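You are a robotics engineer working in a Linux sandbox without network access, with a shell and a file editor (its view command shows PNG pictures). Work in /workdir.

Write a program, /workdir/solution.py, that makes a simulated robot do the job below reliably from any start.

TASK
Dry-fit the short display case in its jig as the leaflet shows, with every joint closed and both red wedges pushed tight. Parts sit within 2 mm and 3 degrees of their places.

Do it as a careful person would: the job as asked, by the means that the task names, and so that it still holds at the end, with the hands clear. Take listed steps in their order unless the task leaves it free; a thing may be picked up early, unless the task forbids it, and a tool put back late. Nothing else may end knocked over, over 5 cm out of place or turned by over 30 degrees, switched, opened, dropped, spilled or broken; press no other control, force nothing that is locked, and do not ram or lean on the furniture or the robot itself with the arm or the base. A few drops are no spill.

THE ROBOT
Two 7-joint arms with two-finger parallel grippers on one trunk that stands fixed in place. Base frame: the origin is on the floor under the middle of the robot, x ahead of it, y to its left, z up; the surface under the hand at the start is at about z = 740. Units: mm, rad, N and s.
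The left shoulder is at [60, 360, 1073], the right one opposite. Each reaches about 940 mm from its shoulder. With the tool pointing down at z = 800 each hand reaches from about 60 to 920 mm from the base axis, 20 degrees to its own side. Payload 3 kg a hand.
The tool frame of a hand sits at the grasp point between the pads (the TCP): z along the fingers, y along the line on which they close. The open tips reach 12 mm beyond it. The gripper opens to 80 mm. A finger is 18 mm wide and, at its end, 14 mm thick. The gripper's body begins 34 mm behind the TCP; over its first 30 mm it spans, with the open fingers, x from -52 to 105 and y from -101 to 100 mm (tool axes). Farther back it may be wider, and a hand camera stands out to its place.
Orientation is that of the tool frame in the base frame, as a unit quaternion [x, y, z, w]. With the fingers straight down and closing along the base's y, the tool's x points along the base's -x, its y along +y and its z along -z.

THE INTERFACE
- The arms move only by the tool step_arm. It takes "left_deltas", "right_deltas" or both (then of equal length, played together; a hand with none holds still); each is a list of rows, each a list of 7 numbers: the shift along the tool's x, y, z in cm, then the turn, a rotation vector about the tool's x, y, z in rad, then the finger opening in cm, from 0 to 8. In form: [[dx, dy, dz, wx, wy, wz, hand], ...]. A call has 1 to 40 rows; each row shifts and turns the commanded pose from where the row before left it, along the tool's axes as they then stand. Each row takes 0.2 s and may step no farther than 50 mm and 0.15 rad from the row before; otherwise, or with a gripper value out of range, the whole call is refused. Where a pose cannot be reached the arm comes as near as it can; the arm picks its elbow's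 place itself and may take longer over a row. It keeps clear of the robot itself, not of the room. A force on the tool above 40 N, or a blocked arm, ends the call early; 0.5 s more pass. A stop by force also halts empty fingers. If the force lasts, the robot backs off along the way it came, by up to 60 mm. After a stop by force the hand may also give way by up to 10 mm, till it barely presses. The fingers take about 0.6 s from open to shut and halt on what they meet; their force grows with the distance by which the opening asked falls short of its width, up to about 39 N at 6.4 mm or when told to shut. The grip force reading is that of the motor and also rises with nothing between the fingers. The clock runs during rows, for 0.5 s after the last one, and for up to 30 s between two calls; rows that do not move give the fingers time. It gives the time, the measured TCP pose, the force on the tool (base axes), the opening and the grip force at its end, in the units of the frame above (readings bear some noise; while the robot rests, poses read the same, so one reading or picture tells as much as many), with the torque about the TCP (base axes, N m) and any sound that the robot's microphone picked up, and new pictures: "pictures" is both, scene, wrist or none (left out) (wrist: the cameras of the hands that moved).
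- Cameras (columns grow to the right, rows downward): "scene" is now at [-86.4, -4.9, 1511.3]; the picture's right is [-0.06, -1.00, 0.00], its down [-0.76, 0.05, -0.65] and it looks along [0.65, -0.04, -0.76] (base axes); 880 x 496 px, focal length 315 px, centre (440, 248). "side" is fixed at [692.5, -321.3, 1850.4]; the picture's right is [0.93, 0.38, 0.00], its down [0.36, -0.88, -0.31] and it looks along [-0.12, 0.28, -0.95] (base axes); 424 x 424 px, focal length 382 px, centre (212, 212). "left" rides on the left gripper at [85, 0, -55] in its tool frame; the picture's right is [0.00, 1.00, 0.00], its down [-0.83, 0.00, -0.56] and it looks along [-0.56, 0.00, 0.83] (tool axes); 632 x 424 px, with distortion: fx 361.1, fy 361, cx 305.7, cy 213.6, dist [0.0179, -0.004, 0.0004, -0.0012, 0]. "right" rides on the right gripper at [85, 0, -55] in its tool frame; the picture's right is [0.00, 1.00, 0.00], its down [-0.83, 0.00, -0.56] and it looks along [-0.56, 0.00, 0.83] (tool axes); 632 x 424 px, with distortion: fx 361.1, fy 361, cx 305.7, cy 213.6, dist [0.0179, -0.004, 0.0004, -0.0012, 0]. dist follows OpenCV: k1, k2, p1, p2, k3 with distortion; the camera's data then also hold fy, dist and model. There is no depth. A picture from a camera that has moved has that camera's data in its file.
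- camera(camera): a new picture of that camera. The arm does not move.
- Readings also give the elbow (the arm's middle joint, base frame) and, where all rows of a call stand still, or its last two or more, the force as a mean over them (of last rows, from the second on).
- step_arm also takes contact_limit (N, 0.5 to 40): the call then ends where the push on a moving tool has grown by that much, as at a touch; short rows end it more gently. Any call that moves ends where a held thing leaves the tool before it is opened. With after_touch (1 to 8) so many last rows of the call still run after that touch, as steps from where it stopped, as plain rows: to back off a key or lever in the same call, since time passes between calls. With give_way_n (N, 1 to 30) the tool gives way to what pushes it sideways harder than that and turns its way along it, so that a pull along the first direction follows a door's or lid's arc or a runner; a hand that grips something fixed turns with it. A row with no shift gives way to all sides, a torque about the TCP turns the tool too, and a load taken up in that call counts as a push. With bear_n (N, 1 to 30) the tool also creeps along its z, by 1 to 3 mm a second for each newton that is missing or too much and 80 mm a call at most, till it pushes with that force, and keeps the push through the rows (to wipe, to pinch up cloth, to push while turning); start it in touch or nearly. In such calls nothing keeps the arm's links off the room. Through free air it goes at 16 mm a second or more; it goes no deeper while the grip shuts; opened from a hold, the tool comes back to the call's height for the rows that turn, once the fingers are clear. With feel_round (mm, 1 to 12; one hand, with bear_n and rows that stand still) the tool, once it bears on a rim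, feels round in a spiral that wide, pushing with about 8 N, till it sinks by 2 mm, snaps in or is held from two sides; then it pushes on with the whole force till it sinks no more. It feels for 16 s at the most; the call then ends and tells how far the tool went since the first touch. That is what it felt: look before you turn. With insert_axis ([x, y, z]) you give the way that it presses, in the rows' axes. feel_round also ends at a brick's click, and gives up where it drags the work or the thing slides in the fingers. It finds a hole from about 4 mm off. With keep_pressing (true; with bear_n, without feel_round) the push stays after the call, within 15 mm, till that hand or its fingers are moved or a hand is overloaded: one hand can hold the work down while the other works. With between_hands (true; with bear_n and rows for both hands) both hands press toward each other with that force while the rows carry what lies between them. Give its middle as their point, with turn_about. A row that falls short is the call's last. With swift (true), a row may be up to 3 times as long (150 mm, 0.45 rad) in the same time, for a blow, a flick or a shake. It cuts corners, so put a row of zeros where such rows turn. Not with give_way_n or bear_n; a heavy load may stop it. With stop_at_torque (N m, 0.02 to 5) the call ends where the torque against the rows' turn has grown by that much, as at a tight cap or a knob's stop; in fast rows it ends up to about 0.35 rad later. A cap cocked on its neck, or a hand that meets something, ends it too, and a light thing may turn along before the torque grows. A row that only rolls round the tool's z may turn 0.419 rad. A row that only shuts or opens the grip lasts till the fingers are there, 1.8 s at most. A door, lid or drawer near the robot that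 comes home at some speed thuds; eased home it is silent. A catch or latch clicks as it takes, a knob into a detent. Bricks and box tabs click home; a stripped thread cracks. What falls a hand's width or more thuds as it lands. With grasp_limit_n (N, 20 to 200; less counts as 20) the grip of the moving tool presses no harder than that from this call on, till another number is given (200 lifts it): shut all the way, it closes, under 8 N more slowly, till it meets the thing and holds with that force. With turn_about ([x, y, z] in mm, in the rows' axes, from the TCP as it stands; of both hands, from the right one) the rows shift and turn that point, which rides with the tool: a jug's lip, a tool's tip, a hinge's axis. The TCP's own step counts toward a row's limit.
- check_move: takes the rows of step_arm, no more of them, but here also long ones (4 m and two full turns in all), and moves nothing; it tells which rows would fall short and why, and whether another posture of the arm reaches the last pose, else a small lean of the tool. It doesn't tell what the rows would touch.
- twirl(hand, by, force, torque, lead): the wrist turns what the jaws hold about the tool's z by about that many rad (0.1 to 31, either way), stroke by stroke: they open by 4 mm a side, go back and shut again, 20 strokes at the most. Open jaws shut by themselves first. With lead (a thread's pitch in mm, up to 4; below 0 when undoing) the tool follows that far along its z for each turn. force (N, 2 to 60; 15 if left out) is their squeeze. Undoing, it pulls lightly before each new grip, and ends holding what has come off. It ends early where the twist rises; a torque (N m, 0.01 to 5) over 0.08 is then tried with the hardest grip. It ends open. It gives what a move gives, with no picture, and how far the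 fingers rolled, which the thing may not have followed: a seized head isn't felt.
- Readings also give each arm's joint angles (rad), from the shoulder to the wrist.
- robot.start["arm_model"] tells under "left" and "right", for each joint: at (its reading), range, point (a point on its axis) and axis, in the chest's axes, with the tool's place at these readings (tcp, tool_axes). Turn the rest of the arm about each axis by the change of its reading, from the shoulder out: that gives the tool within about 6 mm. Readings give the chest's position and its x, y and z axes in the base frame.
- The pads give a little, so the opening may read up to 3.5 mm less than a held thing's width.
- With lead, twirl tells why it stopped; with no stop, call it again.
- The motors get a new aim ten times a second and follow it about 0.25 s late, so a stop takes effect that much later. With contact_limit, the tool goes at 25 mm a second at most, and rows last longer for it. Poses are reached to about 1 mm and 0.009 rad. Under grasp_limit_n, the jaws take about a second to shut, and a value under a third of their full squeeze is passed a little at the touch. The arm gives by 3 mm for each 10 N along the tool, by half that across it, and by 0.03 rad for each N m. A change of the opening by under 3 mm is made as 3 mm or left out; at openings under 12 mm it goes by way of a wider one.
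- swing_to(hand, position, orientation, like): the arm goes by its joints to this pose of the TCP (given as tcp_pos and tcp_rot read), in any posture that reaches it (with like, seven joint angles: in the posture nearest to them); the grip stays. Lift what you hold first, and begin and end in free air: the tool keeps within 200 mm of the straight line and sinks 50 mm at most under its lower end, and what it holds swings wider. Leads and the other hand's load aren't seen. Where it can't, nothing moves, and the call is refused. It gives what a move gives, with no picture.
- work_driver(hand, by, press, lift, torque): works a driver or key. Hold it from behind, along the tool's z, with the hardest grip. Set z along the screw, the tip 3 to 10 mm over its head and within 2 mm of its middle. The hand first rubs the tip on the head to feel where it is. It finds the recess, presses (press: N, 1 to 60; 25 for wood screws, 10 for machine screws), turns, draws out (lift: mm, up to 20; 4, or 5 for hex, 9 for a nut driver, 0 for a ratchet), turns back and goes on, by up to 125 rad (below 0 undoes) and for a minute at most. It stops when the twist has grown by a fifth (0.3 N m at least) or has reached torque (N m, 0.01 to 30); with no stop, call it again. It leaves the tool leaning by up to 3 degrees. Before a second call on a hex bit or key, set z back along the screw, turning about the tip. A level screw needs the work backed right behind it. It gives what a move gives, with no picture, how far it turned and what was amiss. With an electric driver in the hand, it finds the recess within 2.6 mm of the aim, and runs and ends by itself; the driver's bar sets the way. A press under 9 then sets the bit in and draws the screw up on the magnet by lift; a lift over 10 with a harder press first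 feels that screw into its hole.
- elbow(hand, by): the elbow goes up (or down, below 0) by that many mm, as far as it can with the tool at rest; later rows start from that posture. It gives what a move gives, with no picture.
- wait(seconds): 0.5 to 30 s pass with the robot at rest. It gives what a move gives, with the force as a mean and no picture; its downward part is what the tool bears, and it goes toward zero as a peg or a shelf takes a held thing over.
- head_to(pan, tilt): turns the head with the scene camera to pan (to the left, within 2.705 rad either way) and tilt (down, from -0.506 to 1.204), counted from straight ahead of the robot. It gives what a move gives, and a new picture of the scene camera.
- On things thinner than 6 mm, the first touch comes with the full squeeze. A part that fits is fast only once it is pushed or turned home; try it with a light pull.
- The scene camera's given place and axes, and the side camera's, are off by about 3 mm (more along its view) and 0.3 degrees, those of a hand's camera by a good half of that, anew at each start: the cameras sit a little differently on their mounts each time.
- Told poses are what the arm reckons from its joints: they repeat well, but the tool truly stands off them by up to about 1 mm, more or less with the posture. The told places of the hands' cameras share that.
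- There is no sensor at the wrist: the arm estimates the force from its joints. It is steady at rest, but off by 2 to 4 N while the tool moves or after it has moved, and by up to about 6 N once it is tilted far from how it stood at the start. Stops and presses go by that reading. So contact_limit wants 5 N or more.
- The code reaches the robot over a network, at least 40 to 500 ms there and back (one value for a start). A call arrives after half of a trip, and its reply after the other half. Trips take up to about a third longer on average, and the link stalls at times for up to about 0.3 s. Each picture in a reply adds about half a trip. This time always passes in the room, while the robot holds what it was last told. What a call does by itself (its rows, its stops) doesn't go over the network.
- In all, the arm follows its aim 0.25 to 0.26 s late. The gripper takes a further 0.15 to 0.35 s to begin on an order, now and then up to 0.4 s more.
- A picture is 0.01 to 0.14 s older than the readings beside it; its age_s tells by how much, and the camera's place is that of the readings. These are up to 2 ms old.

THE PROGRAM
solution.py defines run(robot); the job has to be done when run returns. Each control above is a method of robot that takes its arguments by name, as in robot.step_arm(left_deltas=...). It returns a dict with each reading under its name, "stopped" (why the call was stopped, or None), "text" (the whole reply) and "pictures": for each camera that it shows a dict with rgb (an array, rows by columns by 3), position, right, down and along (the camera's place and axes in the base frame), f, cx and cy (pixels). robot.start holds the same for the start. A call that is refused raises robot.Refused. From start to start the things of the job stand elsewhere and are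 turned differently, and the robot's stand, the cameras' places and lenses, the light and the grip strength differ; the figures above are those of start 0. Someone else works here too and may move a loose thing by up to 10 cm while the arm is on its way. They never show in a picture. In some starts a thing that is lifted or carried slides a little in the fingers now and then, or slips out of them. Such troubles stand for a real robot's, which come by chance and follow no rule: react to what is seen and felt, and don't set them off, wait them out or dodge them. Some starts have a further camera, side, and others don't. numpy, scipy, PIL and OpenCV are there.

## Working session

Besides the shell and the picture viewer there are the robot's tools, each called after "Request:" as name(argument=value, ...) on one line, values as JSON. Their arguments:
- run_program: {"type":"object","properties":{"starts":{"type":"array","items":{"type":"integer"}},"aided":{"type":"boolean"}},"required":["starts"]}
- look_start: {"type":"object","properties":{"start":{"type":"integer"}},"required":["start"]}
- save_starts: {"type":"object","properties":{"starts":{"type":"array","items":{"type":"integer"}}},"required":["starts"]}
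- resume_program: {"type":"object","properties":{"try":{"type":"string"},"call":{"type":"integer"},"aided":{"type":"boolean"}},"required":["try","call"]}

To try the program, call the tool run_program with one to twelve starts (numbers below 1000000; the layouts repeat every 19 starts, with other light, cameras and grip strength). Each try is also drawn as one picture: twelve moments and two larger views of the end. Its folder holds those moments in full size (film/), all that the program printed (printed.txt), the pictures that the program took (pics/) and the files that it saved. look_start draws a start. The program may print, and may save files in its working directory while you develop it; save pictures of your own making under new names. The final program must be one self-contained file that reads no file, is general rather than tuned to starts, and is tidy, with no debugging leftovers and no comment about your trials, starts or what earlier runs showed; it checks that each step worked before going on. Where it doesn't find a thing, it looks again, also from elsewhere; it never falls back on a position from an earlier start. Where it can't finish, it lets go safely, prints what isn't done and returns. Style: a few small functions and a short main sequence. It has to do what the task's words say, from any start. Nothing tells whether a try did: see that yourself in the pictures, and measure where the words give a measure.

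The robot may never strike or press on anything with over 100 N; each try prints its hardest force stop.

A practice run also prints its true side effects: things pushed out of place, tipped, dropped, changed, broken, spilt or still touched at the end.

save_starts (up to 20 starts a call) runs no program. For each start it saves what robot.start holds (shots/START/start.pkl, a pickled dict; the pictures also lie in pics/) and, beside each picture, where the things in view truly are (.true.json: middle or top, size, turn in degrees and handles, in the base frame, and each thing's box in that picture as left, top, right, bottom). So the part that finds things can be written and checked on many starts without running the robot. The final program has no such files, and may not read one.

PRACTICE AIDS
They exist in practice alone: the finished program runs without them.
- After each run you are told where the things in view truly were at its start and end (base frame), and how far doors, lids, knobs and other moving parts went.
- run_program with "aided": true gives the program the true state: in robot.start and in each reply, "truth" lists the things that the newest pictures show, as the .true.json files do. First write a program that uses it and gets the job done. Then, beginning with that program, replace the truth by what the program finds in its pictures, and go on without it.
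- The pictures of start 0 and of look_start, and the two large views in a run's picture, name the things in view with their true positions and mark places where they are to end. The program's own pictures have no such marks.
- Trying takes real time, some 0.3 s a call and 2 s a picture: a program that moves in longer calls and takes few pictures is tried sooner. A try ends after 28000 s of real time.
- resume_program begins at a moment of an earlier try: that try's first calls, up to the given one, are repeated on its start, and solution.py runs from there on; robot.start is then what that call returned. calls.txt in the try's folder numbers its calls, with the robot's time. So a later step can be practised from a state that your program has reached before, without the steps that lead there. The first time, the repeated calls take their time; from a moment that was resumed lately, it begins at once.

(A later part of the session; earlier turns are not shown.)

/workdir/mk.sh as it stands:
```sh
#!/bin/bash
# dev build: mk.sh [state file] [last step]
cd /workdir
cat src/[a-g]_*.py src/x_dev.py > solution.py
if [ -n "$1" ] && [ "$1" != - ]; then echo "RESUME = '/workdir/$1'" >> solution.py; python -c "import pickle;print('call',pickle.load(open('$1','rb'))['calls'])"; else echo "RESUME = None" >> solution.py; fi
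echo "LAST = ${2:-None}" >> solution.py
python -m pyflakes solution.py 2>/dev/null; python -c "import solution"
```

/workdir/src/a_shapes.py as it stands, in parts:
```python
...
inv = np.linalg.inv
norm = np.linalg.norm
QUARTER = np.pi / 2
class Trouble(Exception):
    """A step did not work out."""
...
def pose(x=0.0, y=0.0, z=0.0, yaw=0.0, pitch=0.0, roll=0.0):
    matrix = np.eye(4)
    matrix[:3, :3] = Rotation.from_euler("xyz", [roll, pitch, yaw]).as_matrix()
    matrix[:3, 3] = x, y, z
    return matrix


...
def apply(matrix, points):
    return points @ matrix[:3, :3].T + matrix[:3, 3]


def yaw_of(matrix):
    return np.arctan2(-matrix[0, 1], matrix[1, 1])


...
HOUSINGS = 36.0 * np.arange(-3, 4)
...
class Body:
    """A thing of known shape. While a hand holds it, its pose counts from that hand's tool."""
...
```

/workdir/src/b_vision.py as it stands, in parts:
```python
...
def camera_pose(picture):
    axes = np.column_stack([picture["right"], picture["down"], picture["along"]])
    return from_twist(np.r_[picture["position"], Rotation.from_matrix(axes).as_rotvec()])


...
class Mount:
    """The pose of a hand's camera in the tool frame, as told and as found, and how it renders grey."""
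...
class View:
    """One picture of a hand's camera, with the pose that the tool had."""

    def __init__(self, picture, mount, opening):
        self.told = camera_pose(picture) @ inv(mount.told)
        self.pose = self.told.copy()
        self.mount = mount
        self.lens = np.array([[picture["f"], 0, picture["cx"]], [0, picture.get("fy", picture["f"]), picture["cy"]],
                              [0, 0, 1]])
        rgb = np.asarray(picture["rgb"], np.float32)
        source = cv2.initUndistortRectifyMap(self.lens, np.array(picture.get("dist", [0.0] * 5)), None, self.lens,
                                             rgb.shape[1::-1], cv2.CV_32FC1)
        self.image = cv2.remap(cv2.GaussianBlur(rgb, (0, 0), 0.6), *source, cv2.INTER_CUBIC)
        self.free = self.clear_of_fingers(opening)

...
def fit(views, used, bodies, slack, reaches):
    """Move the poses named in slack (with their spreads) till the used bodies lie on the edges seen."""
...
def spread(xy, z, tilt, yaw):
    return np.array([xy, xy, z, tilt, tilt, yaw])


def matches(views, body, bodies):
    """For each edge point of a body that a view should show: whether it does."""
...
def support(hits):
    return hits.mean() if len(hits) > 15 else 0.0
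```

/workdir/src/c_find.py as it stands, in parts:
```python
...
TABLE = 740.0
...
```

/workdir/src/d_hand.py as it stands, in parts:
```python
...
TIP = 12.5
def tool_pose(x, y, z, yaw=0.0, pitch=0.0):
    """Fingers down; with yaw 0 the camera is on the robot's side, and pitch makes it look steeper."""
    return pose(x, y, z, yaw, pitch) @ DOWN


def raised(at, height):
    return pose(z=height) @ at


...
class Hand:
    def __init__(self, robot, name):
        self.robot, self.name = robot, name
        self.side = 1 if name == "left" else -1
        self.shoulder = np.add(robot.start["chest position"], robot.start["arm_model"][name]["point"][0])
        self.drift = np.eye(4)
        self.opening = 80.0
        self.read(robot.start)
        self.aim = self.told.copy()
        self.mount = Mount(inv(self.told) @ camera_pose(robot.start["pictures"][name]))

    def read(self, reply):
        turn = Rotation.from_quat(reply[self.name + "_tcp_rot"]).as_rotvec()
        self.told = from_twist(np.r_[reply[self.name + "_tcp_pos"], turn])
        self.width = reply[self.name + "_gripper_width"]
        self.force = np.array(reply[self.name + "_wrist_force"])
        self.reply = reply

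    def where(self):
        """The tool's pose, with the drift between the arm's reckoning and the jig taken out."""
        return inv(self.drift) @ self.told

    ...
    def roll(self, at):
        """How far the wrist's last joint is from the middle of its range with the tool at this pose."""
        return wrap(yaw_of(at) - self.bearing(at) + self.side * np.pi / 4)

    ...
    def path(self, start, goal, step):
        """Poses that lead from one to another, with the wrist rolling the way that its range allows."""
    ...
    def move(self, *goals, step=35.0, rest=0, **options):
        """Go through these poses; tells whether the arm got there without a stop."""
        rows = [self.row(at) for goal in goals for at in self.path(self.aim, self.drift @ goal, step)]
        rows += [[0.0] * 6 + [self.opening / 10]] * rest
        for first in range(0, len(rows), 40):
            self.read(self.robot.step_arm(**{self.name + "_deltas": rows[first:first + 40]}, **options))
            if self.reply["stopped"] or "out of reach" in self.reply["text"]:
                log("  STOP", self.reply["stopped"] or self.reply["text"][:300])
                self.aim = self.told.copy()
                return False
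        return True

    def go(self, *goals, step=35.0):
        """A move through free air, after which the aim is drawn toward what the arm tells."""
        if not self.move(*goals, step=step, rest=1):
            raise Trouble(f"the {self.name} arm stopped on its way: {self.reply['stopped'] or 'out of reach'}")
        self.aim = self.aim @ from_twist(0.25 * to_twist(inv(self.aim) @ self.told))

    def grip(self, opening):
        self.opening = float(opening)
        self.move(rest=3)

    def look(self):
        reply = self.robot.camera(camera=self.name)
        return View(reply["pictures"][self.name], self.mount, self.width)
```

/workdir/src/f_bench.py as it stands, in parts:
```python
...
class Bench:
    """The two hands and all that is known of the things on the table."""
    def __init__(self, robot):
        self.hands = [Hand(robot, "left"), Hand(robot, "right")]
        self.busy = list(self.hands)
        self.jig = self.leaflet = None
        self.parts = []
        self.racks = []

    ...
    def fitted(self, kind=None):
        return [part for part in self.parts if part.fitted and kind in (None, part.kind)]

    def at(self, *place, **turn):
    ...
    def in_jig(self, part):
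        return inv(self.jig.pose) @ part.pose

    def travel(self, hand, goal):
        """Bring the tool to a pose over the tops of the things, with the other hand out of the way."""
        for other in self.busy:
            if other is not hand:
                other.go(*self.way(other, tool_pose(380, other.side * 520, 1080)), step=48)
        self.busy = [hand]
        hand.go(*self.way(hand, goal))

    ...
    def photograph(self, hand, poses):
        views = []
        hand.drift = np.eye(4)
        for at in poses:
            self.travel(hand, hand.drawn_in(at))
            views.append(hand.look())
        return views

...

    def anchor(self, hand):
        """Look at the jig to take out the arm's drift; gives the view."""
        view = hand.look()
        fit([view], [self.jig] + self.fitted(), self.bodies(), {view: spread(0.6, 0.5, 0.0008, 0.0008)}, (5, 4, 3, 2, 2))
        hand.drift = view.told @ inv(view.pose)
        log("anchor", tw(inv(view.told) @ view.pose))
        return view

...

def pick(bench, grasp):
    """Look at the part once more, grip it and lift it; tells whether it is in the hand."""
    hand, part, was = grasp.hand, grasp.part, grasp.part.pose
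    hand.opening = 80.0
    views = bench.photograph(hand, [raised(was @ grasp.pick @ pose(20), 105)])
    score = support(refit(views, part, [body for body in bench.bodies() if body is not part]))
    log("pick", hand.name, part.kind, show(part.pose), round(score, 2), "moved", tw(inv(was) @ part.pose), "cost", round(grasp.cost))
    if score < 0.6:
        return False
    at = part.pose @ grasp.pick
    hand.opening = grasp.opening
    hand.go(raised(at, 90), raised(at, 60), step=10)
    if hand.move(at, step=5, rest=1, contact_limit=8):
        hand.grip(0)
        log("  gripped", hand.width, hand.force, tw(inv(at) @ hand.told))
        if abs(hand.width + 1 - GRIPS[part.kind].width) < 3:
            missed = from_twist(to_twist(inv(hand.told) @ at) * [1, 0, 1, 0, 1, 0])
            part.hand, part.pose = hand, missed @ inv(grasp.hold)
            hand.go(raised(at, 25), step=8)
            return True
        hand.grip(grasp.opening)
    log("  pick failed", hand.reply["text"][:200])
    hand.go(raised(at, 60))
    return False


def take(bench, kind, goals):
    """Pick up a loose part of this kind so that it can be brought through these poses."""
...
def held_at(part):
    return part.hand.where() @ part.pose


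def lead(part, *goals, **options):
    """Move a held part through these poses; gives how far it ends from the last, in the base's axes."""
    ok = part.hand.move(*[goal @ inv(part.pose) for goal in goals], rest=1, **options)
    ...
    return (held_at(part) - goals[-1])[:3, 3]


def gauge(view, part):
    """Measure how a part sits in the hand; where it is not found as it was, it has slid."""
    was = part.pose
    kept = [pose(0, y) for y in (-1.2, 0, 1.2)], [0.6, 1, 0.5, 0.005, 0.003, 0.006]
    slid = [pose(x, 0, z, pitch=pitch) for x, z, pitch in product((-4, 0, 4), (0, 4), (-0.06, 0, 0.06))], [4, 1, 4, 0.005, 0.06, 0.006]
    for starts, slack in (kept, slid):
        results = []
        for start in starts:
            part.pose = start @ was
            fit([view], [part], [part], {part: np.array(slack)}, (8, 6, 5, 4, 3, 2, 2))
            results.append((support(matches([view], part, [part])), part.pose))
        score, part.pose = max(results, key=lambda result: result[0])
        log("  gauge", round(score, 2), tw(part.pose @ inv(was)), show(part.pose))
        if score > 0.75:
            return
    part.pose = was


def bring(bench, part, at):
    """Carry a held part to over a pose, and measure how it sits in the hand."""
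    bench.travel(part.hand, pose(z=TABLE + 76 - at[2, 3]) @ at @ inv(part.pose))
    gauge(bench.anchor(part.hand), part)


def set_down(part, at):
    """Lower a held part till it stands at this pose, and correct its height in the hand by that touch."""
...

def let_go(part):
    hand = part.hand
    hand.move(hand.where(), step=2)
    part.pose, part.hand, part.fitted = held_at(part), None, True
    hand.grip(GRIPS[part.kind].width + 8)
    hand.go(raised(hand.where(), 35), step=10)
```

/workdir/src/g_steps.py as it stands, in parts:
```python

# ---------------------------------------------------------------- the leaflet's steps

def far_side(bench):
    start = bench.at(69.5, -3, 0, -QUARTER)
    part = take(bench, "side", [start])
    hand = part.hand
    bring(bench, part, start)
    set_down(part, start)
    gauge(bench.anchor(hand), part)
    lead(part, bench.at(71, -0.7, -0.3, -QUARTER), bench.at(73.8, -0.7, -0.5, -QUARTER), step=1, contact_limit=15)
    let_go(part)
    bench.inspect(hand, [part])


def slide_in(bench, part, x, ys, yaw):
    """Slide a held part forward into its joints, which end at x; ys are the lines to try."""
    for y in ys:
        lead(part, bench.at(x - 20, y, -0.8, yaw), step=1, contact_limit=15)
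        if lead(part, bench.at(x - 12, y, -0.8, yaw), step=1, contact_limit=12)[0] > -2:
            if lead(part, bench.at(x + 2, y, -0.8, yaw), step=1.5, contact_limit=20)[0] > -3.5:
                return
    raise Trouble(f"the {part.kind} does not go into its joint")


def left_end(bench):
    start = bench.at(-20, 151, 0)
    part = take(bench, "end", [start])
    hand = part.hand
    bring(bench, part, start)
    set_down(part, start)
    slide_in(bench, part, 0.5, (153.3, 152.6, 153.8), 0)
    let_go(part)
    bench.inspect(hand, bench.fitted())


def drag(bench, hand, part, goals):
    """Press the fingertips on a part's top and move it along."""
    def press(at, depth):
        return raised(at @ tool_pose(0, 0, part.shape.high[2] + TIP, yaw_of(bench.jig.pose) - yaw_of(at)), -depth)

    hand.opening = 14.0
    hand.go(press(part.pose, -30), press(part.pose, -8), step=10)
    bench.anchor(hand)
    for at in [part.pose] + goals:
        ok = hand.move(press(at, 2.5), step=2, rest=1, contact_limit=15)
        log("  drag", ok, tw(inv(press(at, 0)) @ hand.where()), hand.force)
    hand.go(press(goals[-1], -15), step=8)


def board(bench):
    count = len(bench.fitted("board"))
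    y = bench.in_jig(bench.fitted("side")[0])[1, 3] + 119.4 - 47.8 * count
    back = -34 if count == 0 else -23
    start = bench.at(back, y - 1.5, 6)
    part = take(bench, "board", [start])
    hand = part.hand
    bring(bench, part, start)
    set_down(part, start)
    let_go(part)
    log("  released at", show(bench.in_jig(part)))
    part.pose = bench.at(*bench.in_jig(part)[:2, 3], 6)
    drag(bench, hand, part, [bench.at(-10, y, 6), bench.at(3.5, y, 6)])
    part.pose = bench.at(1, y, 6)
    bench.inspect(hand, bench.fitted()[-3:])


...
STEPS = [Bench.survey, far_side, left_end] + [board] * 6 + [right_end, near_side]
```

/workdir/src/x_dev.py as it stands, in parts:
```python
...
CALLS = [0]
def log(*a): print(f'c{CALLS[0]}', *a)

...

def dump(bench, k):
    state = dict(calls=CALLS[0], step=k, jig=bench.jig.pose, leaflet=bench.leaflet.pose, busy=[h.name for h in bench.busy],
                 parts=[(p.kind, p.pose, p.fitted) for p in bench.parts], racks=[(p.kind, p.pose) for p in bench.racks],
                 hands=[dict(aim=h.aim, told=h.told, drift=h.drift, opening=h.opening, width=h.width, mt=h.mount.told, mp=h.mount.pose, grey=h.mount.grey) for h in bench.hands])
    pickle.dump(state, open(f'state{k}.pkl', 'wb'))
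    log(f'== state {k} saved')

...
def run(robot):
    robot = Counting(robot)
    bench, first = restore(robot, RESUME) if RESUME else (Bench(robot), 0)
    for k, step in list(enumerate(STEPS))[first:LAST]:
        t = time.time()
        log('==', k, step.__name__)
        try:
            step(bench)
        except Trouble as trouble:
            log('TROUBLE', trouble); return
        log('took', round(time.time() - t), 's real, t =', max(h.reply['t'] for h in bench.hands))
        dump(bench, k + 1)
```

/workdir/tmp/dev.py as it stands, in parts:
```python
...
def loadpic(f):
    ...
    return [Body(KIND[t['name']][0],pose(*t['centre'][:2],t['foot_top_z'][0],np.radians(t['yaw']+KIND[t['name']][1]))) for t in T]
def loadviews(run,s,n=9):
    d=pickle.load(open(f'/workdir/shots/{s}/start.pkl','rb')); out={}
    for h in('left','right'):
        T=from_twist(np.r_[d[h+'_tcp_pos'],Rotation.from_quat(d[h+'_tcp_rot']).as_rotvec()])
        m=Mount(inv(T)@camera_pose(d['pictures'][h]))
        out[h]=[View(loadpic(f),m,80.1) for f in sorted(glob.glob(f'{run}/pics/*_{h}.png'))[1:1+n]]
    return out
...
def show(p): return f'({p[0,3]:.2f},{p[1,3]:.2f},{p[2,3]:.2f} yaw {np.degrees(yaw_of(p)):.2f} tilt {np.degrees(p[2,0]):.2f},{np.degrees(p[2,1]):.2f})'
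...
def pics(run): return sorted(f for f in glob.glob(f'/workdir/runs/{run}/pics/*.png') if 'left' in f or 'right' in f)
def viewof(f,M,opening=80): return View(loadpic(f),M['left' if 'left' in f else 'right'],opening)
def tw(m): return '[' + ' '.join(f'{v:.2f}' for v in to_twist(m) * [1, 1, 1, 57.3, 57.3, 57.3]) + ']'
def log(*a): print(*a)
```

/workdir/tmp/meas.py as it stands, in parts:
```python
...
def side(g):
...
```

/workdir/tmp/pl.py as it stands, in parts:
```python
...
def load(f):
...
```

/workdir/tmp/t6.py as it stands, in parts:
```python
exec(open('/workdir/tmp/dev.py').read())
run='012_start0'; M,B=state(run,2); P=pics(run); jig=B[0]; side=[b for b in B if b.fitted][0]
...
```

```bash
cd /workdir
python - <<'E'
p='src/b_vision.py'; s=open(p).read()
s=s.replace('''    def __init__(self, picture, mount, opening):
        self.told = camera_pose(picture) @ inv(mount.told)
''','''    def __init__(self, picture, mount, opening, place):
        self.told = camera_pose(picture) @ inv(mount.told)
        self.told[:3, 3] = place
''')
open(p,'w').write(s)
p='src/d_hand.py'; s=open(p).read()
s=s.replace('''        return View(reply["pictures"][self.name], self.mount, self.width)
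''','''        view = View(reply["pictures"][self.name], self.mount, self.width, self.told[:3, 3])
        view.pose = inv(self.drift) @ view.told
        return view
''')
open(p,'w').write(s)
p='src/f_bench.py'; s=open(p).read()
a=s.index('    def anchor(self'); b=s.index('def pick(')
s=s[:a]+'''    def anchor(self, hand, parts=()):
        """Look at the jig to take out the arm's drift and to measure these parts in it; gives the view."""
        view = hand.look()
        self.measure([view], parts)
        hand.drift = view.told @ inv(view.pose)
        log("anchor", tw(inv(view.told) @ view.pose))
        return view

    def measure(self, views, parts):
        slack = {**{part: spread(3, 0.5, 0.005, 0.02) for part in parts},
                 **{view: spread(0.5, 0.5, 0.0008, 0.0008) for view in views}}
        fit(views, [self.jig] + self.fitted(), self.bodies(), slack, (7, 5, 4, 3, 2, 2))
        for part in parts:
            log("  measured", part.kind, show(self.in_jig(part)), round(support(matches(views, part, self.bodies())), 2))

    def inspect(self, hand, parts):
        """Measure where these fitted parts are now."""
        hand.opening = 80.0
        y = np.mean([self.in_jig(part)[1, 3] for part in parts]).clip(-100, 100)
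        self.measure(self.photograph(hand, [self.jig.pose @ tool_pose(10, y + shift, 200, 0, 0.45) for shift in (-55, 55)]), parts)


'''+s[b:]
s+='''

def shove(bench, hand, part, goals, offset=0.0):
    """Press the fingertips on a flat part, drag it through these poses, and measure where it ends."""
    touch = min((tool_pose(offset, 0, part.shape.high[2] + TIP, turn) for turn in (-QUARTER, QUARTER)),
                key=lambda touch: abs(hand.roll(part.pose @ touch)))
    hand.opening = 24.0
    bench.travel(hand, raised(part.pose @ touch, 70))
    bench.anchor(hand, [part])
    hand.go(raised(part.pose @ touch, 30), raised(part.pose @ touch, 5), step=10)
    for at in [part.pose] + goals:
        ok = hand.move(raised(at @ touch, -2.5), step=2, rest=1, contact_limit=15)
        log("  drag", ok, (hand.where() - at @ touch)[:3, 3], hand.force)
    part.pose = bench.at(*(inv(bench.jig.pose) @ hand.where() @ inv(touch))[:2, 3], bench.in_jig(part)[2, 3], yaw_of(inv(bench.jig.pose) @ goals[-1]))
    hand.go(raised(hand.where(), 6), raised(hand.where(), 70), step=10)
    bench.anchor(hand, [part])
'''
open(p,'w').write(s)
p='src/g_steps.py'; s=open(p).read()
a=s.index('def drag('); b=s.index('def board(')
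s=s[:a]+s[b:]
s=s.replace('''    drag(bench, hand, part, [bench.at(-10, y, 6), bench.at(3.5, y, 6)])
    part.pose = bench.at(1, y, 6)
    bench.inspect(hand, bench.fitted()[-3:])
''','''    log("  goal y", y)
    shove(bench, hand, part, [bench.at(-10, y, 6), bench.at(2.5, y, 6)], 12)
''')
open(p,'w').write(s)
p='src/x_dev.py'; s=open(p).read()
s=s.replace('''def dump(bench, k):''','''LOOKS_TAKEN = []
_look = Hand.look
def look(self):
    view = _look(self)
    LOOKS_TAKEN.append(dict(call=CALLS[0], hand=self.name, place=self.told[:3, 3].copy(), opening=self.width, pose=view.pose.copy(),
                            bodies=[(b.kind, b.pose, b.fitted, b.hand and b.hand.name) for b in BENCH[0].bodies() if b], mount=(self.mount.told, self.mount.pose, self.mount.grey)))
    pickle.dump(LOOKS_TAKEN, open('looks.pkl', 'wb'))
    return view
Hand.look = look
BENCH = [None]

def dump(bench, k):''')
s=s.replace("    for k, step in list(enumerate(STEPS))","    BENCH[0] = bench\n    for k, step in list(enumerate(STEPS))")
s=s.replace("def log(*a): print(f'c{CALLS[0]}', *a)","def log(*a):\n    with open('log.txt', 'a') as f: print(f'c{CALLS[0]}', *a, file=f)")
s=s.replace("log('TROUBLE', trouble); return","log('TROUBLE', trouble); print('TROUBLE', k, trouble); return")
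open(p,'w').write(s)
p='tmp/dev.py'; s=open(p).read()
s=s.replace("def loadviews(","OFF={'left':np.array([.1,.6,-.65]),'right':np.array([0,1.05,.6])}\ndef oldview(f,m,opening):\n    c=loadpic(f); n=m.told.copy(); n[:3,3]=85,0,-55\n    return View(c,m,opening,(camera_pose(c)@inv(n))[:3,3]-OFF['left' if 'left' in f else 'right'])\ndef loadviews(")
s=s.replace("View(loadpic(f),m,80.1)","oldview(f,m,80.1)").replace("View(loadpic(f),M['left' if 'left' in f else 'right'],opening)","oldview(f,M['left' if 'left' in f else 'right'],opening)")
s+='''
def looks(run):
    L=pickle.load(open(f'/workdir/runs/{run}/looks.pkl','rb')); P=pics(run)[-len(L):]
    return {l['call']:(l,p) for l,p in zip(L,P)}
def seen(run,call):
    l,p=looks(run)[call]; m=Mount(l['mount'][0]); m.pose,m.grey=l['mount'][1:]
    v=View(loadpic(p),m,l['opening'],l['place']); v.pose=l['pose']; B=[]
    for kind,at,f,h in l['bodies']:
        b=Body(kind,at); b.fitted=f; b.hand=h; B.append(b)
    return v,B
'''
open(p,'w').write(s)
E
./mk.sh - 6
```

```text
(no output)
```

Request:
run_program(starts=[0])

```text
start 0: the program ran to its end; ended at 316 s after 143 calls; force stops 0; side effects: none; picture: runs/015_start0/film.png
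truly, at the start (base frame, mm): grooved cherry side middle [683.0, 10.0, 766.0], turned -90.0 degrees; grooved cherry side middle [730.0, 99.0, 766.0], turned 91.0 degrees; cherry end piece middle [494.0, 235.0, 766.0], turned 88.0 degrees; red wedge middle [684.0, -254.0, 752.0], turned 79.0 degrees; cherry end piece middle [521.0, -242.0, 766.0], turned -95.0 degrees; red wedge middle [743.0, -370.0, 752.0], turned 157.0 degrees; walnut back board middle [552.0, 496.0, 759.0], turned -98.0 degrees; walnut back board middle [541.0, 419.0, 759.0], turned -98.0 degrees; walnut back board middle [530.0, 342.0, 759.0], turned -98.0 degrees; walnut back board middle [725.0, 472.0, 759.0], turned -98.0 degrees; walnut back board middle [714.0, 395.0, 759.0], turned -98.0 degrees; walnut back board middle [703.0, 317.0, 759.0], turned -98.0 degrees; short maple divider middle [520.0, -304.0, 769.0], turned -99.0 degrees; short maple divider middle [516.0, -334.0, 769.0], turned -99.0 degrees; short maple divider middle [511.0, -364.0, 769.0], turned -99.0 degrees; short maple divider middle [507.0, -393.0, 769.0], turned -99.0 degrees
truly, at the end (base frame, mm): grooved cherry side middle [612.0, 10.0, 778.0], turned -90.0 degrees; grooved cherry side middle [730.0, 99.0, 766.0], turned 91.0 degrees; cherry end piece middle [540.0, 162.0, 778.0], turned 90.0 degrees; red wedge middle [684.0, -254.0, 752.0], turned 79.0 degrees; cherry end piece middle [521.0, -242.0, 766.0], turned -95.0 degrees; red wedge middle [743.0, -370.0, 752.0], turned 157.0 degrees; walnut back board middle [552.0, 496.0, 759.0], turned -98.0 degrees; walnut back board middle [540.0, 33.0, 761.0], turned -91.0 degrees; walnut back board middle [541.0, 129.0, 761.0], turned -90.0 degrees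; walnut back board middle [725.0, 472.0, 759.0], turned -98.0 degrees; walnut back board middle [714.0, 395.0, 759.0], turned -98.0 degrees; walnut back board middle [541.0, 81.0, 761.0], turned -91.0 degrees; short maple divider middle [520.0, -304.0, 769.0], turned -99.0 degrees; short maple divider middle [516.0, -334.0, 769.0], turned -99.0 degrees; short maple divider middle [511.0, -364.0, 769.0], turned -99.0 degrees; short maple divider middle [507.0, -393.0, 769.0], turned -99.0 degrees
```

```bash
cd /workdir; cat runs/015_start0/log.txt
```

```text
c0 == 0 survey
c39 found [('w', np.float64(0.55)), ('d', np.float64(0.81))] 19 [[-195, 148, -137, 348, -160, 347], [166, 248, 679, 239, 275, 244], [274, 209], [202, 229]]
c39 took 99 s real, t = 78.5
c39 == state 1 saved
c39 == 1 far_side
c42 pick right side (682.73,9.72,740.30 yaw -90.09 tilt -0.01,0.10) 0.9 moved [0.48 -0.14 0.21 0.02 -0.08 -0.13] cost 5
c45   gripped 15.7 [-1.2  1.3 -0.1] [0.71 -0.15 -0.10 -0.02 0.09 -0.09]
c48 anchor [0.10 0.04 -0.25 0.00 0.01 -0.00]
c48   gauge 0.97 [0.11 0.76 0.32 0.12 -0.03 -0.04] (-0.69,0.67,43.42 yaw 179.96 tilt 0.12,-0.12)
c49   lead True [-0.1  -0.39 -0.06] 0.20 0.02 0.08] [-0.2  0.7  0. ]
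c50   lead True [ 0.3  -0.39  2.54] 0.20 0.02 0.08] [-2.  -0.7  4.1]
c51 anchor [0.11 -0.20 -0.46 0.00 0.01 -0.01]
c51   gauge 0.96 [0.03 -0.03 -0.02 0.11 0.00 0.00] (-0.65,0.55,43.43 yaw 179.96 tilt 0.12,-0.23)
c52   lead True [-1.25  0.44  0.74] -0.10 0.09 -0.09] [-7.3 -2.   1.8]
c59   measured side (72.18,0.33,-0.06 yaw -89.98 tilt 0.00,0.16) 0.8
c59 took 48 s real, t = 147.9
c59 == state 2 saved
c59 == 2 left_end
c62 pick left end (493.94,234.97,739.93 yaw -1.64 tilt -0.05,0.20) 0.9 moved [0.47 -0.25 0.32 -0.03 0.01 -0.08] cost 1
c65   gripped 15.7 [ 0.1 -1.4  2.4] [-0.21 0.39 -0.27 -0.14 0.07 -0.04]
c68 anchor [0.37 0.19 0.15 -0.01 0.01 0.01]
c68   gauge 0.96 [0.08 0.01 0.15 0.08 -0.02 0.07] (0.23,-0.05,43.41 yaw 0.07 tilt -0.09,0.08)
c69   lead True [0.16 0.33 0.02] -0.09 0.04 -0.16] [ 0.9 -0.9  1.2]
c70   lead True [ 1.05 -0.29  2.01] 0.03 -0.07 -0.16] [-1.6 -1.   4.8]
c71   lead True [ 0.92 -0.37  0.7 ] -0.09 -0.30 -0.16] [ 0.4 -4.7  4.1]
c72   lead True [ 0.12 -0.57  0.9 ] -0.09 -0.30 -0.16] [-2.4 -4.8  4.5]
c73   lead True [-1.37 -0.78  0.79] 0.03 -0.19 -0.16] [-7.2 -3.7  5.7]
c80   measured side (72.18,0.31,-0.16 yaw -90.03 tilt -0.04,0.10) 0.87
c80   measured end (0.58,152.23,-0.09 yaw -0.15 tilt 0.18,-0.04) 0.89
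c80 took 34 s real, t = 189.2
c80 == state 3 saved
c80 == 3 board
c82 pick left board (530.53,341.97,755.35 yaw -8.07 tilt -0.04,-0.01) 0.97 moved [0.87 0.20 -0.22 0.00 0.01 -0.08] cost 26
c85   gripped 46.5 [-0.3 -0.8  1.3] [-0.28 -0.06 -0.20 0.34 -0.07 0.07]
c88 anchor [0.20 0.29 0.20 -0.02 0.01 0.01]
c88   gauge 0.85 [-0.28 -0.01 -0.10 0.02 0.01 -0.04] (-59.98,0.03,14.19 yaw -0.04 tilt 0.08,0.02)
c89   lead True [ 0.3  -0.07  0.72] -0.13 -0.13 -0.06] [-1.3 -0.1  2. ]
c90   lead True [ 0.92 -0.3   1.94] -0.24 -0.25 -0.06] [-1.  -1.6  3.8]
c93   released at (-32.48,118.05,6.40 yaw -0.06 tilt 0.25,-0.13)
c93   goal y 119.71390149328845
c95   measured board (-33.28,117.83,5.92 yaw -0.12 tilt 0.01,0.01) 1.0
c95 anchor [-0.04 -0.12 0.14 0.00 0.02 0.02]
c97   drag True [0.55 0.16 0.33] [-3.2 -0.5  9.7]
c98   drag True [ 0.26 -0.75  0.25] [-3.5 -2.7  7.6]
c99   drag True [-0.24 -1.05  0.15] [-4.9 -1.9  9.3]
c101   measured board (0.97,118.75,5.94 yaw -0.26 tilt 0.00,-0.00) 1.0
c101 anchor [-0.09 -0.41 -0.12 -0.03 0.04 0.04]
c101 took 32 s real, t = 231.3
c101 == state 4 saved
c101 == 4 board
c103 pick left board (703.79,317.47,755.44 yaw -8.06 tilt -0.05,-0.06) 0.97 moved [0.78 0.14 -0.11 -0.00 -0.02 -0.04] cost 27
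c106   gripped 46.5 [ 0.6 -1.9  0.6] [-0.75 -0.30 0.39 -0.16 0.07 0.09]
c109 anchor [0.47 0.18 0.12 -0.03 0.02 0.02]
c109   gauge 0.98 [-0.49 0.10 -0.34 0.02 0.05 0.04] (-59.74,0.05,13.25 yaw 0.04 tilt -0.02,0.02)
c110   lead True [ 0.23  0.46 -0.51] -0.00 0.11 -0.26] [ 0.2 -1.   2.5]
c111   lead True [0.41 0.17 2.15] -0.00 -0.23 -0.26] [ 0.8 -0.2  5.5]
c114   released at (-22.36,70.20,6.12 yaw -0.26 tilt 0.34,0.11)
c114   goal y 71.91390149328845
c116   measured board (-22.84,70.31,5.74 yaw -0.01 tilt -0.02,0.20) 0.99
c116 anchor [-0.22 -0.32 0.04 0.01 0.02 0.03]
c118   drag True [ 0.1  -0.07  0.72] [-3.6  0.5  9.6]
c119   drag True [ 0.17 -1.03  0.45] [-2.9 -2.2  8.8]
c120   drag True [-0.13 -1.44  0.35] [-3.5 -1.1  8.7]
c122   measured board (1.25,71.44,6.28 yaw -0.09 tilt -0.04,-0.25) 0.97
c122 anchor [0.07 -0.32 0.18 0.00 0.02 0.04]
c122 took 28 s real, t = 273.0
c122 == state 5 saved
c122 == 5 board
c124 pick left board (540.97,418.95,755.22 yaw -8.04 tilt -0.03,0.02) 0.95 moved [0.41 -0.01 -0.38 0.00 0.05 0.02] cost 28
c127   gripped 46.5 [-0.3  0.7  1. ] [-0.65 0.66 -0.45 0.26 0.07 -0.25]
c130 anchor [0.32 0.16 0.01 -0.01 0.01 0.02]
c130   gauge 0.97 [-0.76 -0.07 -0.61 0.00 0.08 -0.01] (-60.10,-0.06,13.85 yaw -0.01 tilt 0.01,0.00)
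c131   lead True [ 0.5  -0.05  0.15] -0.23 0.02 -0.21] [-0.4 -1.2  0.9]
c132   lead True [ 0.68 -0.25  2.31] -0.35 -0.33 -0.10] [ 0.7 -0.3  4.9]
c135   released at (-22.55,22.46,5.98 yaw -0.10 tilt 0.21,-0.35)
c135   goal y 24.113901493288452
c137   measured board (-23.13,22.16,5.74 yaw -0.38 tilt 0.00,0.17) 0.91
c137 anchor [0.04 -0.56 -0.07 0.01 -0.01 0.02]
c139   drag True [ 0.38 -0.21  0.73] [-1.6  1.6 10. ]
c140   drag True [-0.65 -1.    0.47] [-2.1 -2.7  8.9]
c141   drag True [-0.75 -1.6   0.37] [-3.4 -1.7  8.4]
c143   measured board (0.28,22.48,5.39 yaw -0.53 tilt -0.00,0.18) 0.98
c143 anchor [-0.07 -0.45 0.24 0.00 -0.03 -0.00]
c143 took 29 s real, t = 315.9
c143 == state 6 saved
```

```bash
cd /workdir; python - <<'E'
p='src/d_hand.py'; s=open(p).read()
s=s.replace('''        self.drift = np.eye(4)
        self.opening''','''        self.drift, self.lag = np.eye(4), np.zeros(3)
        self.opening''')
s=s.replace("self.path(self.aim, self.drift @ goal, step)]","self.path(self.aim, pose(*self.lag) @ self.drift @ goal, step)]")
s=s.replace('''        if not self.move(*goals, step=step, rest=1):
''','''        self.lag = np.zeros(3)
        if not self.move(*goals, step=step, rest=1):
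''')
s=s.replace('''    def grip(self''','''    def steer(self, goal, axes):
        """Go to a pose against friction, aiming ahead till the tool is there along these axes."""
        for _ in range(4):
            self.move(goal, step=2, rest=1, contact_limit=15)
            short = (goal - self.where())[:3, 3] * axes
            log("    steer", (self.where() - goal)[:3, 3], self.force)
            if norm(short) < 0.3:
                break
            self.lag = (self.lag + 0.8 * short).clip(-2, 2)

    def grip(self''')
open(p,'w').write(s)
p='src/f_bench.py'; s=open(p).read()
s=s.replace('''    hand.move(hand.where(), step=2)
    part.pose, part.hand, part.fitted = held_at(part), None, True
    hand.grip(GRIPS[part.kind].width + 8)
''','''    part.pose, part.hand, part.fitted = held_at(part), None, True
    hand.grip(GRIPS[part.kind].width + 8)
''')
s=s.replace('''    for at in [part.pose] + goals:
        ok = hand.move(raised(at @ touch, -2.5), step=2, rest=1, contact_limit=15)
        log("  drag", ok, (hand.where() - at @ touch)[:3, 3], hand.force)
''','''    hand.move(raised(part.pose @ touch, -2), step=2, contact_limit=15)
    for at, axes in goals:
        hand.steer(raised(at @ touch, -2), axes)
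''').replace("inv(bench.jig.pose) @ goals[-1]))","inv(bench.jig.pose) @ goals[-1][0]))")
s=s.replace('''def gauge(''','''def steer(part, goal, axes):
    part.hand.steer(goal @ inv(part.pose), axes)


def gauge(''')
open(p,'w').write(s)
open('src/g_steps.py','w').write('''
# ---------------------------------------------------------------- the leaflet's steps

SIDEWAYS, FREELY = np.array([0, 1, 0]), np.zeros(3)


def far_side(bench):
    start = bench.at(69.5, -3, 0, -QUARTER)
    part = take(bench, "side", [start])
    hand = part.hand
    bring(bench, part, start)
    set_down(part, start)
    steer(part, bench.at(71, -0.9, -0.3, -QUARTER), SIDEWAYS)
    steer(part, bench.at(73.8, -0.9, -0.5, -QUARTER), SIDEWAYS)
    let_go(part)
    bench.inspect(hand, [part])


def slide_in(bench, part, x, ys, yaw, axes):
    """Slide a held part forward into its joints, which end at x; ys are the lines to try."""
    for y in ys:
        steer(part, bench.at(x - 18.5, y, -0.8, yaw), axes)
        if lead(part, bench.at(x - 12, y, -0.8, yaw), step=1, contact_limit=12)[0] > -2:
            if lead(part, bench.at(x + 2, y, -0.8, yaw), step=1.5, contact_limit=20)[0] > -3.5:
                return
    raise Trouble(f"the {part.kind} does not go into its joint")


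def left_end(bench):
    start = bench.at(-20, 150.5, 0)
    part = take(bench, "end", [start])
    hand = part.hand
    bring(bench, part, start)
    set_down(part, start)
    slide_in(bench, part, 0.5, (153.3, 152.6, 153.8), 0, FREELY)
    let_go(part)
    bench.inspect(hand, bench.fitted())


def board(bench):
    count = len(bench.fitted("board"))
    y = bench.in_jig(bench.fitted("side")[0])[1, 3] + 119.5 - 47.8 * count
    back = -34 if count == 0 else -23
    start = bench.at(back, y - 1.5, 6)
    part = take(bench, "board", [start])
    hand = part.hand
    bring(bench, part, start)
    set_down(part, start)
    let_go(part)
    log("  goal y", y)
    shove(bench, hand, part, [(bench.at(-9, y, 6), SIDEWAYS), (bench.at(2.5, y, 6), SIDEWAYS)], 12)


def right_end(bench):
    y = bench.in_jig(bench.fitted("side")[0])[1, 3] - 153.2
    start = bench.at(-20, y - 1, 0, np.pi)
    part = take(bench, "end", [start])
    hand = part.hand
    bring(bench, part, start)
    set_down(part, start)
    slide_in(bench, part, 0.5, y + np.array([0, 0.7, -0.7]), np.pi, SIDEWAYS)
    let_go(part)
    bench.inspect(hand, bench.fitted("end") + bench.fitted("side"))


def near_side(bench):
    tips = [apply(bench.in_jig(end), np.array([[-72, 0, 0], [72, 0, 0]])) for end in bench.fitted("end")]
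    y = np.mean([tip[tip[:, 0].argmin(), 1] for tip in tips])
    start = bench.at(-92, y, 0, QUARTER)
    part = take(bench, "side", [start])
    hand = part.hand
    bring(bench, part, start)
    set_down(part, start)
    slide_in(bench, part, -71.5, y + np.array([0, 0.7, -0.7]), QUARTER, SIDEWAYS)
    let_go(part)
    bench.inspect(hand, bench.fitted("side") + bench.fitted("end"))


def push(bench, hand, opening, start, length, force):
    """Bring the tool down to a pose and push to the left from there, till it meets this force."""
    hand.opening = opening
    bench.travel(hand, raised(start, 80))
    bench.anchor(hand)
    hand.go(raised(start, 45))
    if not hand.move(start, step=5, contact_limit=8):
        raise Trouble("the fingers met something")
    met = not hand.move(bench.at(0, length) @ inv(bench.jig.pose) @ start, step=1, contact_limit=force)
    log("  push", met, (hand.where() - start)[:3, 3], hand.force)
    hand.go(pose(y=-4) @ hand.where(), raised(pose(y=-4) @ hand.where(), 70), step=10)
    return met


def close_ends(bench):
    hand = bench.hands[1]
    push(bench, hand, 80.0, bench.jig.pose @ tool_pose(0, -126, 29), 14, 20)
    bench.inspect(hand, bench.fitted("side") + bench.fitted("end"))


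def wedge(bench):
    block, lane = ((110, 12), (-90, -172))[len(bench.fitted("wedge"))]
    start = bench.at(-131, lane, 0, -QUARTER)
    part = take(bench, "wedge", [start])
    hand = part.hand
    bring(bench, part, start)
    set_down(part, start)
    let_go(part)
    x = bench.in_jig(bench.fitted("side")[1])[0, 3] - 8 - 20.9
    shove(bench, hand, part, [(bench.at(x + 0.5, lane, 0, -QUARTER), FREELY), (bench.at(x, block - 8, 0, -QUARTER), FREELY)])
    push(bench, hand, 0.0, bench.in_jig(part)[1, 3] and bench.jig.pose @ tool_pose(x + 2, bench.in_jig(part)[1, 3] - 59, 21), 32, 28)
    part.pose = bench.at(x, (inv(bench.jig.pose) @ hand.where())[1, 3] + 58, 0, -QUARTER)
    bench.inspect(hand, [part] + bench.fitted("side") + bench.fitted("end"))


def divider(bench):
    slot = HOUSINGS[len(bench.fitted("divider"))]
    far, near = [apply(side.pose, np.array([side.pose[1, 0] * -slot, -4.8, 52])) for side in bench.fitted("side")]
    rim = pose(*(far + near)[:2] / 2, bench.jig.pose[2, 3] + 52, np.arctan2(*(far - near)[1::-1]))
    home = raised(rim, -40)

    def tilted(angle, y, z):
        return rim @ pose(0, y, z, roll=-angle) @ pose(0, -2.87)

    part = take(bench, "divider", [home])
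    hand = part.hand
    bring(bench, part, raised(home, -15))
    hand.go(raised(tilted(0.2, 0, 0), 10) @ inv(part.pose), step=10)
    lead(part, tilted(0.2, 0, -4), step=2, contact_limit=15)
    lead(part, tilted(0.2, 4, -4.5), step=1.5, contact_limit=20)
    lead(part, tilted(0.1, 3.7, -6), tilted(0, 3.1, -8), step=1.5, contact_limit=20)
    lead(part, raised(home, 4), step=4, contact_limit=15)
    lead(part, raised(home, -3), step=1.5, contact_limit=15)
    let_go(part)


STEPS = [Bench.survey, far_side, left_end] + [board] * 6 + [right_end, near_side, close_ends, wedge, wedge] + [divider] * 7
''')
p='src/f_bench.py'; s=open(p).read()
s=s.replace("pose(z=TABLE + 76 - at[2, 3]) @ at @ inv(part.pose))","pose(z=TABLE + 76 - at[2, 3]) @ at @ inv(part.pose))")
s=s.replace('''        return [part for part in self.parts if part.fitted and kind in (None, part.kind)]
''','''        return sorted((part for part in self.parts if part.fitted and kind in (None, part.kind)), key=lambda part: part.fitted)
''')
s=s.replace("def let_go(part):","def let_go(part, order=[3]):\n    order[0] += 1").replace("held_at(part), None, True","held_at(part), None, order[0]")
open(p,'w').write(s)
E
./mk.sh runs/015_start0/state1.pkl
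```

```text
call 39
```

Request:
resume_program(try="015_start0", call=39)

```text
start 0: the program ran to its end; ended at 417 s after 175 calls; force stops 0; side effects: none; picture: runs/016_start0/film.png
truly, at the start (base frame, mm): grooved cherry side middle [683.0, 10.0, 766.0], turned -90.0 degrees; grooved cherry side middle [730.0, 99.0, 766.0], turned 91.0 degrees; cherry end piece middle [494.0, 235.0, 766.0], turned 88.0 degrees; red wedge middle [684.0, -254.0, 752.0], turned 79.0 degrees; cherry end piece middle [521.0, -242.0, 766.0], turned -95.0 degrees; red wedge middle [743.0, -370.0, 752.0], turned 157.0 degrees; walnut back board middle [552.0, 496.0, 759.0], turned -98.0 degrees; walnut back board middle [541.0, 419.0, 759.0], turned -98.0 degrees; walnut back board middle [530.0, 342.0, 759.0], turned -98.0 degrees; walnut back board middle [725.0, 472.0, 759.0], turned -98.0 degrees; walnut back board middle [714.0, 395.0, 759.0], turned -98.0 degrees; walnut back board middle [703.0, 317.0, 759.0], turned -98.0 degrees; short maple divider middle [520.0, -304.0, 769.0], turned -99.0 degrees; short maple divider middle [516.0, -334.0, 769.0], turned -99.0 degrees; short maple divider middle [511.0, -364.0, 769.0], turned -99.0 degrees; short maple divider middle [507.0, -393.0, 769.0], turned -99.0 degrees
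truly, at the end (base frame, mm): grooved cherry side middle [612.0, 10.0, 778.0], turned -90.0 degrees; grooved cherry side middle [730.0, 99.0, 766.0], turned 91.0 degrees; cherry end piece middle [540.0, 162.0, 778.0], turned 90.0 degrees; red wedge middle [684.0, -254.0, 752.0], turned 79.0 degrees; cherry end piece middle [521.0, -242.0, 766.0], turned -95.0 degrees; red wedge middle [743.0, -370.0, 752.0], turned 157.0 degrees; walnut back board middle [541.0, -61.0, 761.0], turned -90.0 degrees; walnut back board middle [541.0, 35.0, 761.0], turned -90.0 degrees; walnut back board middle [537.0, 130.0, 761.0], turned -90.0 degrees; walnut back board middle [723.0, 472.0, 759.0], turned -97.0 degrees; walnut back board middle [541.0, -14.0, 761.0], turned -90.0 degrees; walnut back board middle [541.0, 83.0, 761.0], turned -90.0 degrees; short maple divider middle [520.0, -304.0, 769.0], turned -99.0 degrees; short maple divider middle [516.0, -334.0, 769.0], turned -99.0 degrees; short maple divider middle [511.0, -364.0, 769.0], turned -99.0 degrees; short maple divider middle [507.0, -393.0, 769.0], turned -99.0 degrees
TROUBLE 8 the left arm stopped on its way: stopped in row 3 (left hand): the held thing left the tool; the commanded pose is now the measured one
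```

```bash
cd /workdir; grep -v -e anchor -e gauge -e "==" -e gripped runs/016_start0/log.txt | cut -c1-150
```

```text
c42 pick right side (682.82,9.51,740.26 yaw -90.11 tilt -0.01,0.10) 0.88 moved [0.68 -0.04 0.17 0.03 -0.08 -0.15] cost 5
c49   lead True [ 0.15 -0.34 -0.36] 0.12 -0.06 0.11] [ 0.   1.1 -1.1]
c50   lead True [ 0.45 -0.04  2.64] 0.12 -0.06 0.11] [-1.4 -1.3  2.5]
c51     steer [0.26 0.31 0.2 ] [-1.7  0.4  0.1]
c52     steer [0.36 0.21 0.2 ] [-2.1  0.4 -0.1]
c53     steer [-1.54  0.11  0.6 ] [-5.  -0.2  0.7]
c59   measured side (72.44,-0.02,-0.11 yaw -89.99 tilt 0.04,0.11) 0.84
c59 took 37 s real, t = 119.7
c62 pick left end (493.68,235.03,739.85 yaw -1.63 tilt -0.06,0.23) 0.93 moved [0.20 -0.20 0.24 -0.00 0.02 -0.07] cost 1
c69   lead True [-0.29 -0.09 -0.21] 0.02 -0.28 -0.06] [ 0.3 -1.3  1.4]
c70   lead True [ 0.15 -0.18  1.99] -0.10 0.06 -0.17] [-2.7 -0.2  6.3]
c71     steer [-0.31 -1.11  0.8 ] [-1.5 -3.3  3.2]
c72   lead True [-0.18 -0.98  0.8 ] -0.10 -0.17 -0.06] [-1.4 -4.5  5.7]
c73   lead True [-1.88 -1.27  0.7 ] -0.10 -0.17 -0.06] [-5.  -3.6  5. ]
c79   measured side (72.35,-0.16,-0.20 yaw -89.99 tilt -0.01,0.06) 0.8
c79   measured end (0.56,152.22,-0.17 yaw -0.14 tilt 0.17,-0.10) 0.91
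c79 took 33 s real, t = 160.3
c81 pick left board (530.42,341.94,755.41 yaw -8.04 tilt -0.02,-0.01) 0.97 moved [0.77 0.15 -0.16 0.00 -0.01 -0.05] cost 26
c88   lead True [0.7  0.14 0.46] 0.11 -0.41 0.26] [-0.2 -1.6  4.6]
c89   lead True [0.39 0.36 0.66] 0.23 -0.41 0.25] [-0.3 -2.1  4.9]
c91   goal y 119.33714246764657
c93   measured board (-34.03,118.15,6.00 yaw 0.62 tilt 0.39,0.22) 0.76
c96     steer [-0.43 -1.2   2.46] [-2.7 -2.9 10. ]
c97     steer [-0.03 -0.9   2.36] [-1.8 -5.3 10. ]
c98     steer [ 0.07 -0.7   2.36] [-2.3 -5.4 10.1]
c99     steer [ 0.07 -0.7   2.36] [-2.2 -5.4 10. ]
c100     steer [0.17 0.8  2.45] [-4.1 -2.8  9.1]
c101     steer [0.17 0.8  2.45] [-4.1 -2.7  9. ]
c102     steer [0.17 0.8  2.45] [-3.5 -0.9  9.1]
c103     steer [0.37 0.5  2.45] [-2.9  0.8  9.3]
c105   measured board (2.64,120.06,6.00 yaw 0.03 tilt -0.00,-0.00) 0.88
c105 took 40 s real, t = 208.5
c107 pick left board (703.42,317.63,755.37 yaw -8.06 tilt -0.05,-0.05) 0.98 moved [0.39 0.24 -0.18 0.00 -0.02 -0.04] cost 27
c114   lead True [-0.02  0.27 -0.34] 0.10 -0.35 0.32] [-0.9 -2.6  1.7]
c115   lead True [ 0.43 -0.36  2.4 ] -0.02 -0.58 0.32] [-1.4 -0.8  6.6]
c117   goal y 71.53714246764658
c119   measured board (-23.20,69.27,5.85 yaw 0.19 tilt 0.51,0.09) 0.99
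c122     steer [ 0.24 -0.81  2.08] [-4.3 -3.   6.2]
c123     steer [ 0.24 -0.81  2.08] [-4.4 -3.8  6. ]
c124     steer [ 0.64 -0.11  2.28] [-3.  -3.6  5.4]
c125     steer [-0.36  0.59  2.08] [-4.7 -1.6  5.7]
c126     steer [0.64 0.59 2.28] [-3.7 -0.1  6.7]
c127     steer [0.64 0.59 2.28] [-3.7 -0.1  6.6]
c128     steer [0.74 0.49 2.28] [-3.7  1.7  6.9]
c130   measured board (1.37,72.63,6.44 yaw -0.03 tilt -0.02,-0.26) 0.99
c130 took 34 s real, t = 254.8
c132 pick left board (540.80,419.25,755.37 yaw -8.01 tilt 0.02,0.02) 0.88 moved [0.20 0.27 -0.22 -0.01 0.00 0.05] cost 28
c139   lead True [ 0.56 -0.15 -0.23] 0.11 -0.16 -0.14] [-0.8 -0.8  2.3]
c140   lead True [ 0.51 -0.25  2.81] -0.01 -0.39 -0.02] [-2.3  0.1  6.9]
c142   goal y 23.737142467646578
c144   measured board (-23.00,21.48,5.95 yaw -0.03 tilt 0.32,0.03) 0.91
c147     steer [-0.59 -0.82  2.38] [-3.1 -0.8  4.9]
c148     steer [-0.59 -0.72  2.38] [-3.  -0.8  4.7]
c149     steer [ 0.01 -0.42  2.38] [-3.3 -1.6  5.1]
c150     steer [ 0.01 -0.02  2.38] [-2.4 -2.3  4.4]
c151     steer [-0.99  0.58  2.38] [-3.1 -0.4  7.1]
c152     steer [-0.99  0.58  2.38] [-2.9 -0.4  7.1]
c153     steer [-0.89  0.48  2.38] [-3.3  1.7  7.7]
c154     steer [-0.89  0.48  2.38] [-3.3  1.7  7.6]
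c156   measured board (1.28,24.75,6.43 yaw -0.30 tilt 0.00,-0.22) 0.99
c156 took 37 s real, t = 302.9
c158 pick left board (714.32,394.75,755.57 yaw -8.04 tilt 0.00,0.05) 0.99 moved [0.50 0.33 -0.07 0.00 -0.03 -0.05] cost 29
c165   lead True [ 0.09  0.06 -0.2 ] -0.13 0.18 -0.24] [ 0.  -0.4  2.2]
c166   lead True [0.8  0.17 2.68] -0.01 -0.27 0.22] [ 0.3 -0.7  5.4]
c168   goal y -24.062857532353405
c170   measured board (-23.02,-25.16,5.88 yaw 0.55 tilt 0.23,0.11) 0.92
c173     steer [ 0.9  -0.75  2.66] [-1.6 -3.1  7.5]
c174     steer [ 0.9  -0.75  2.66] [-1.5 -3.2  7.2]
c175     steer [ 0.8  -0.45  2.66] [-1.1 -4.8  6.9]
c176     steer [ 0.8  -0.45  2.66] [-1.  -4.8  6.7]
c177     steer [0.1  1.45 2.66] [-3.9 -1.2  6.7]
c178     steer [0.1  1.45 2.66] [-3.9  0.8  7.4]
c179     steer [0.   0.25 2.76] [-3.2  3.3  8.4]
c181   measured board (0.94,-24.37,5.75 yaw 0.05 tilt 0.01,0.08) 0.98
c181 took 36 s real, t = 350.8
c183 pick left board (551.98,496.43,755.34 yaw -8.05 tilt -0.02,-0.03) 0.99 moved [0.49 0.03 -0.20 0.00 0.02 -0.02] cost 30
c190   lead True [-0.48 -0.11 -0.71] 0.25 0.15 0.06] [ 0.7 -1.   2.4]
c191   lead True [ 0.3  -0.11  2.75] 0.14 -0.20 0.18] [-1.7  0.9  8. ]
c193   goal y -71.86285753235342
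c195   measured board (-23.28,-73.82,5.96 yaw 0.21 tilt 0.17,0.20) 0.99
c198     steer [-0.32 -1.22  2.5 ] [-2.  -1.   8.5]
c199     steer [-0.32 -0.92  2.5 ] [-0.6 -3.2  7.7]
c200     steer [-0.32 -0.92  2.5 ] [-0.6 -3.   7.6]
c201     steer [0.28 0.58 2.51] [-1.7 -3.5  7.7]
c202     steer [-1.52  0.58  2.71] [-6.  -0.7  8.7]
c203     steer [-1.52  0.58  2.71] [-6.  -0.5  8.7]
c204     steer [-1.52  0.58  2.71] [-6.6  2.   9.5]
c205     steer [-1.52  0.58  2.71] [-6.5  1.9  9.5]
c207   measured board (1.19,-71.07,6.20 yaw 0.07 tilt 0.01,-0.11) 0.98
c207 took 38 s real, t = 400.8
c209 pick left board (724.95,472.01,755.50 yaw -8.01 tilt -0.03,-0.01) 0.97 moved [0.27 -0.01 -0.12 -0.00 0.00 0.07] cost 30
c214   STOP stopped in row 3 (left hand): the held thing left the tool; the commanded pose is now the measured one
c214 TROUBLE the left arm stopped on its way: stopped in row 3 (left hand): the held thing left the tool; the commanded pose is now the measured one
```

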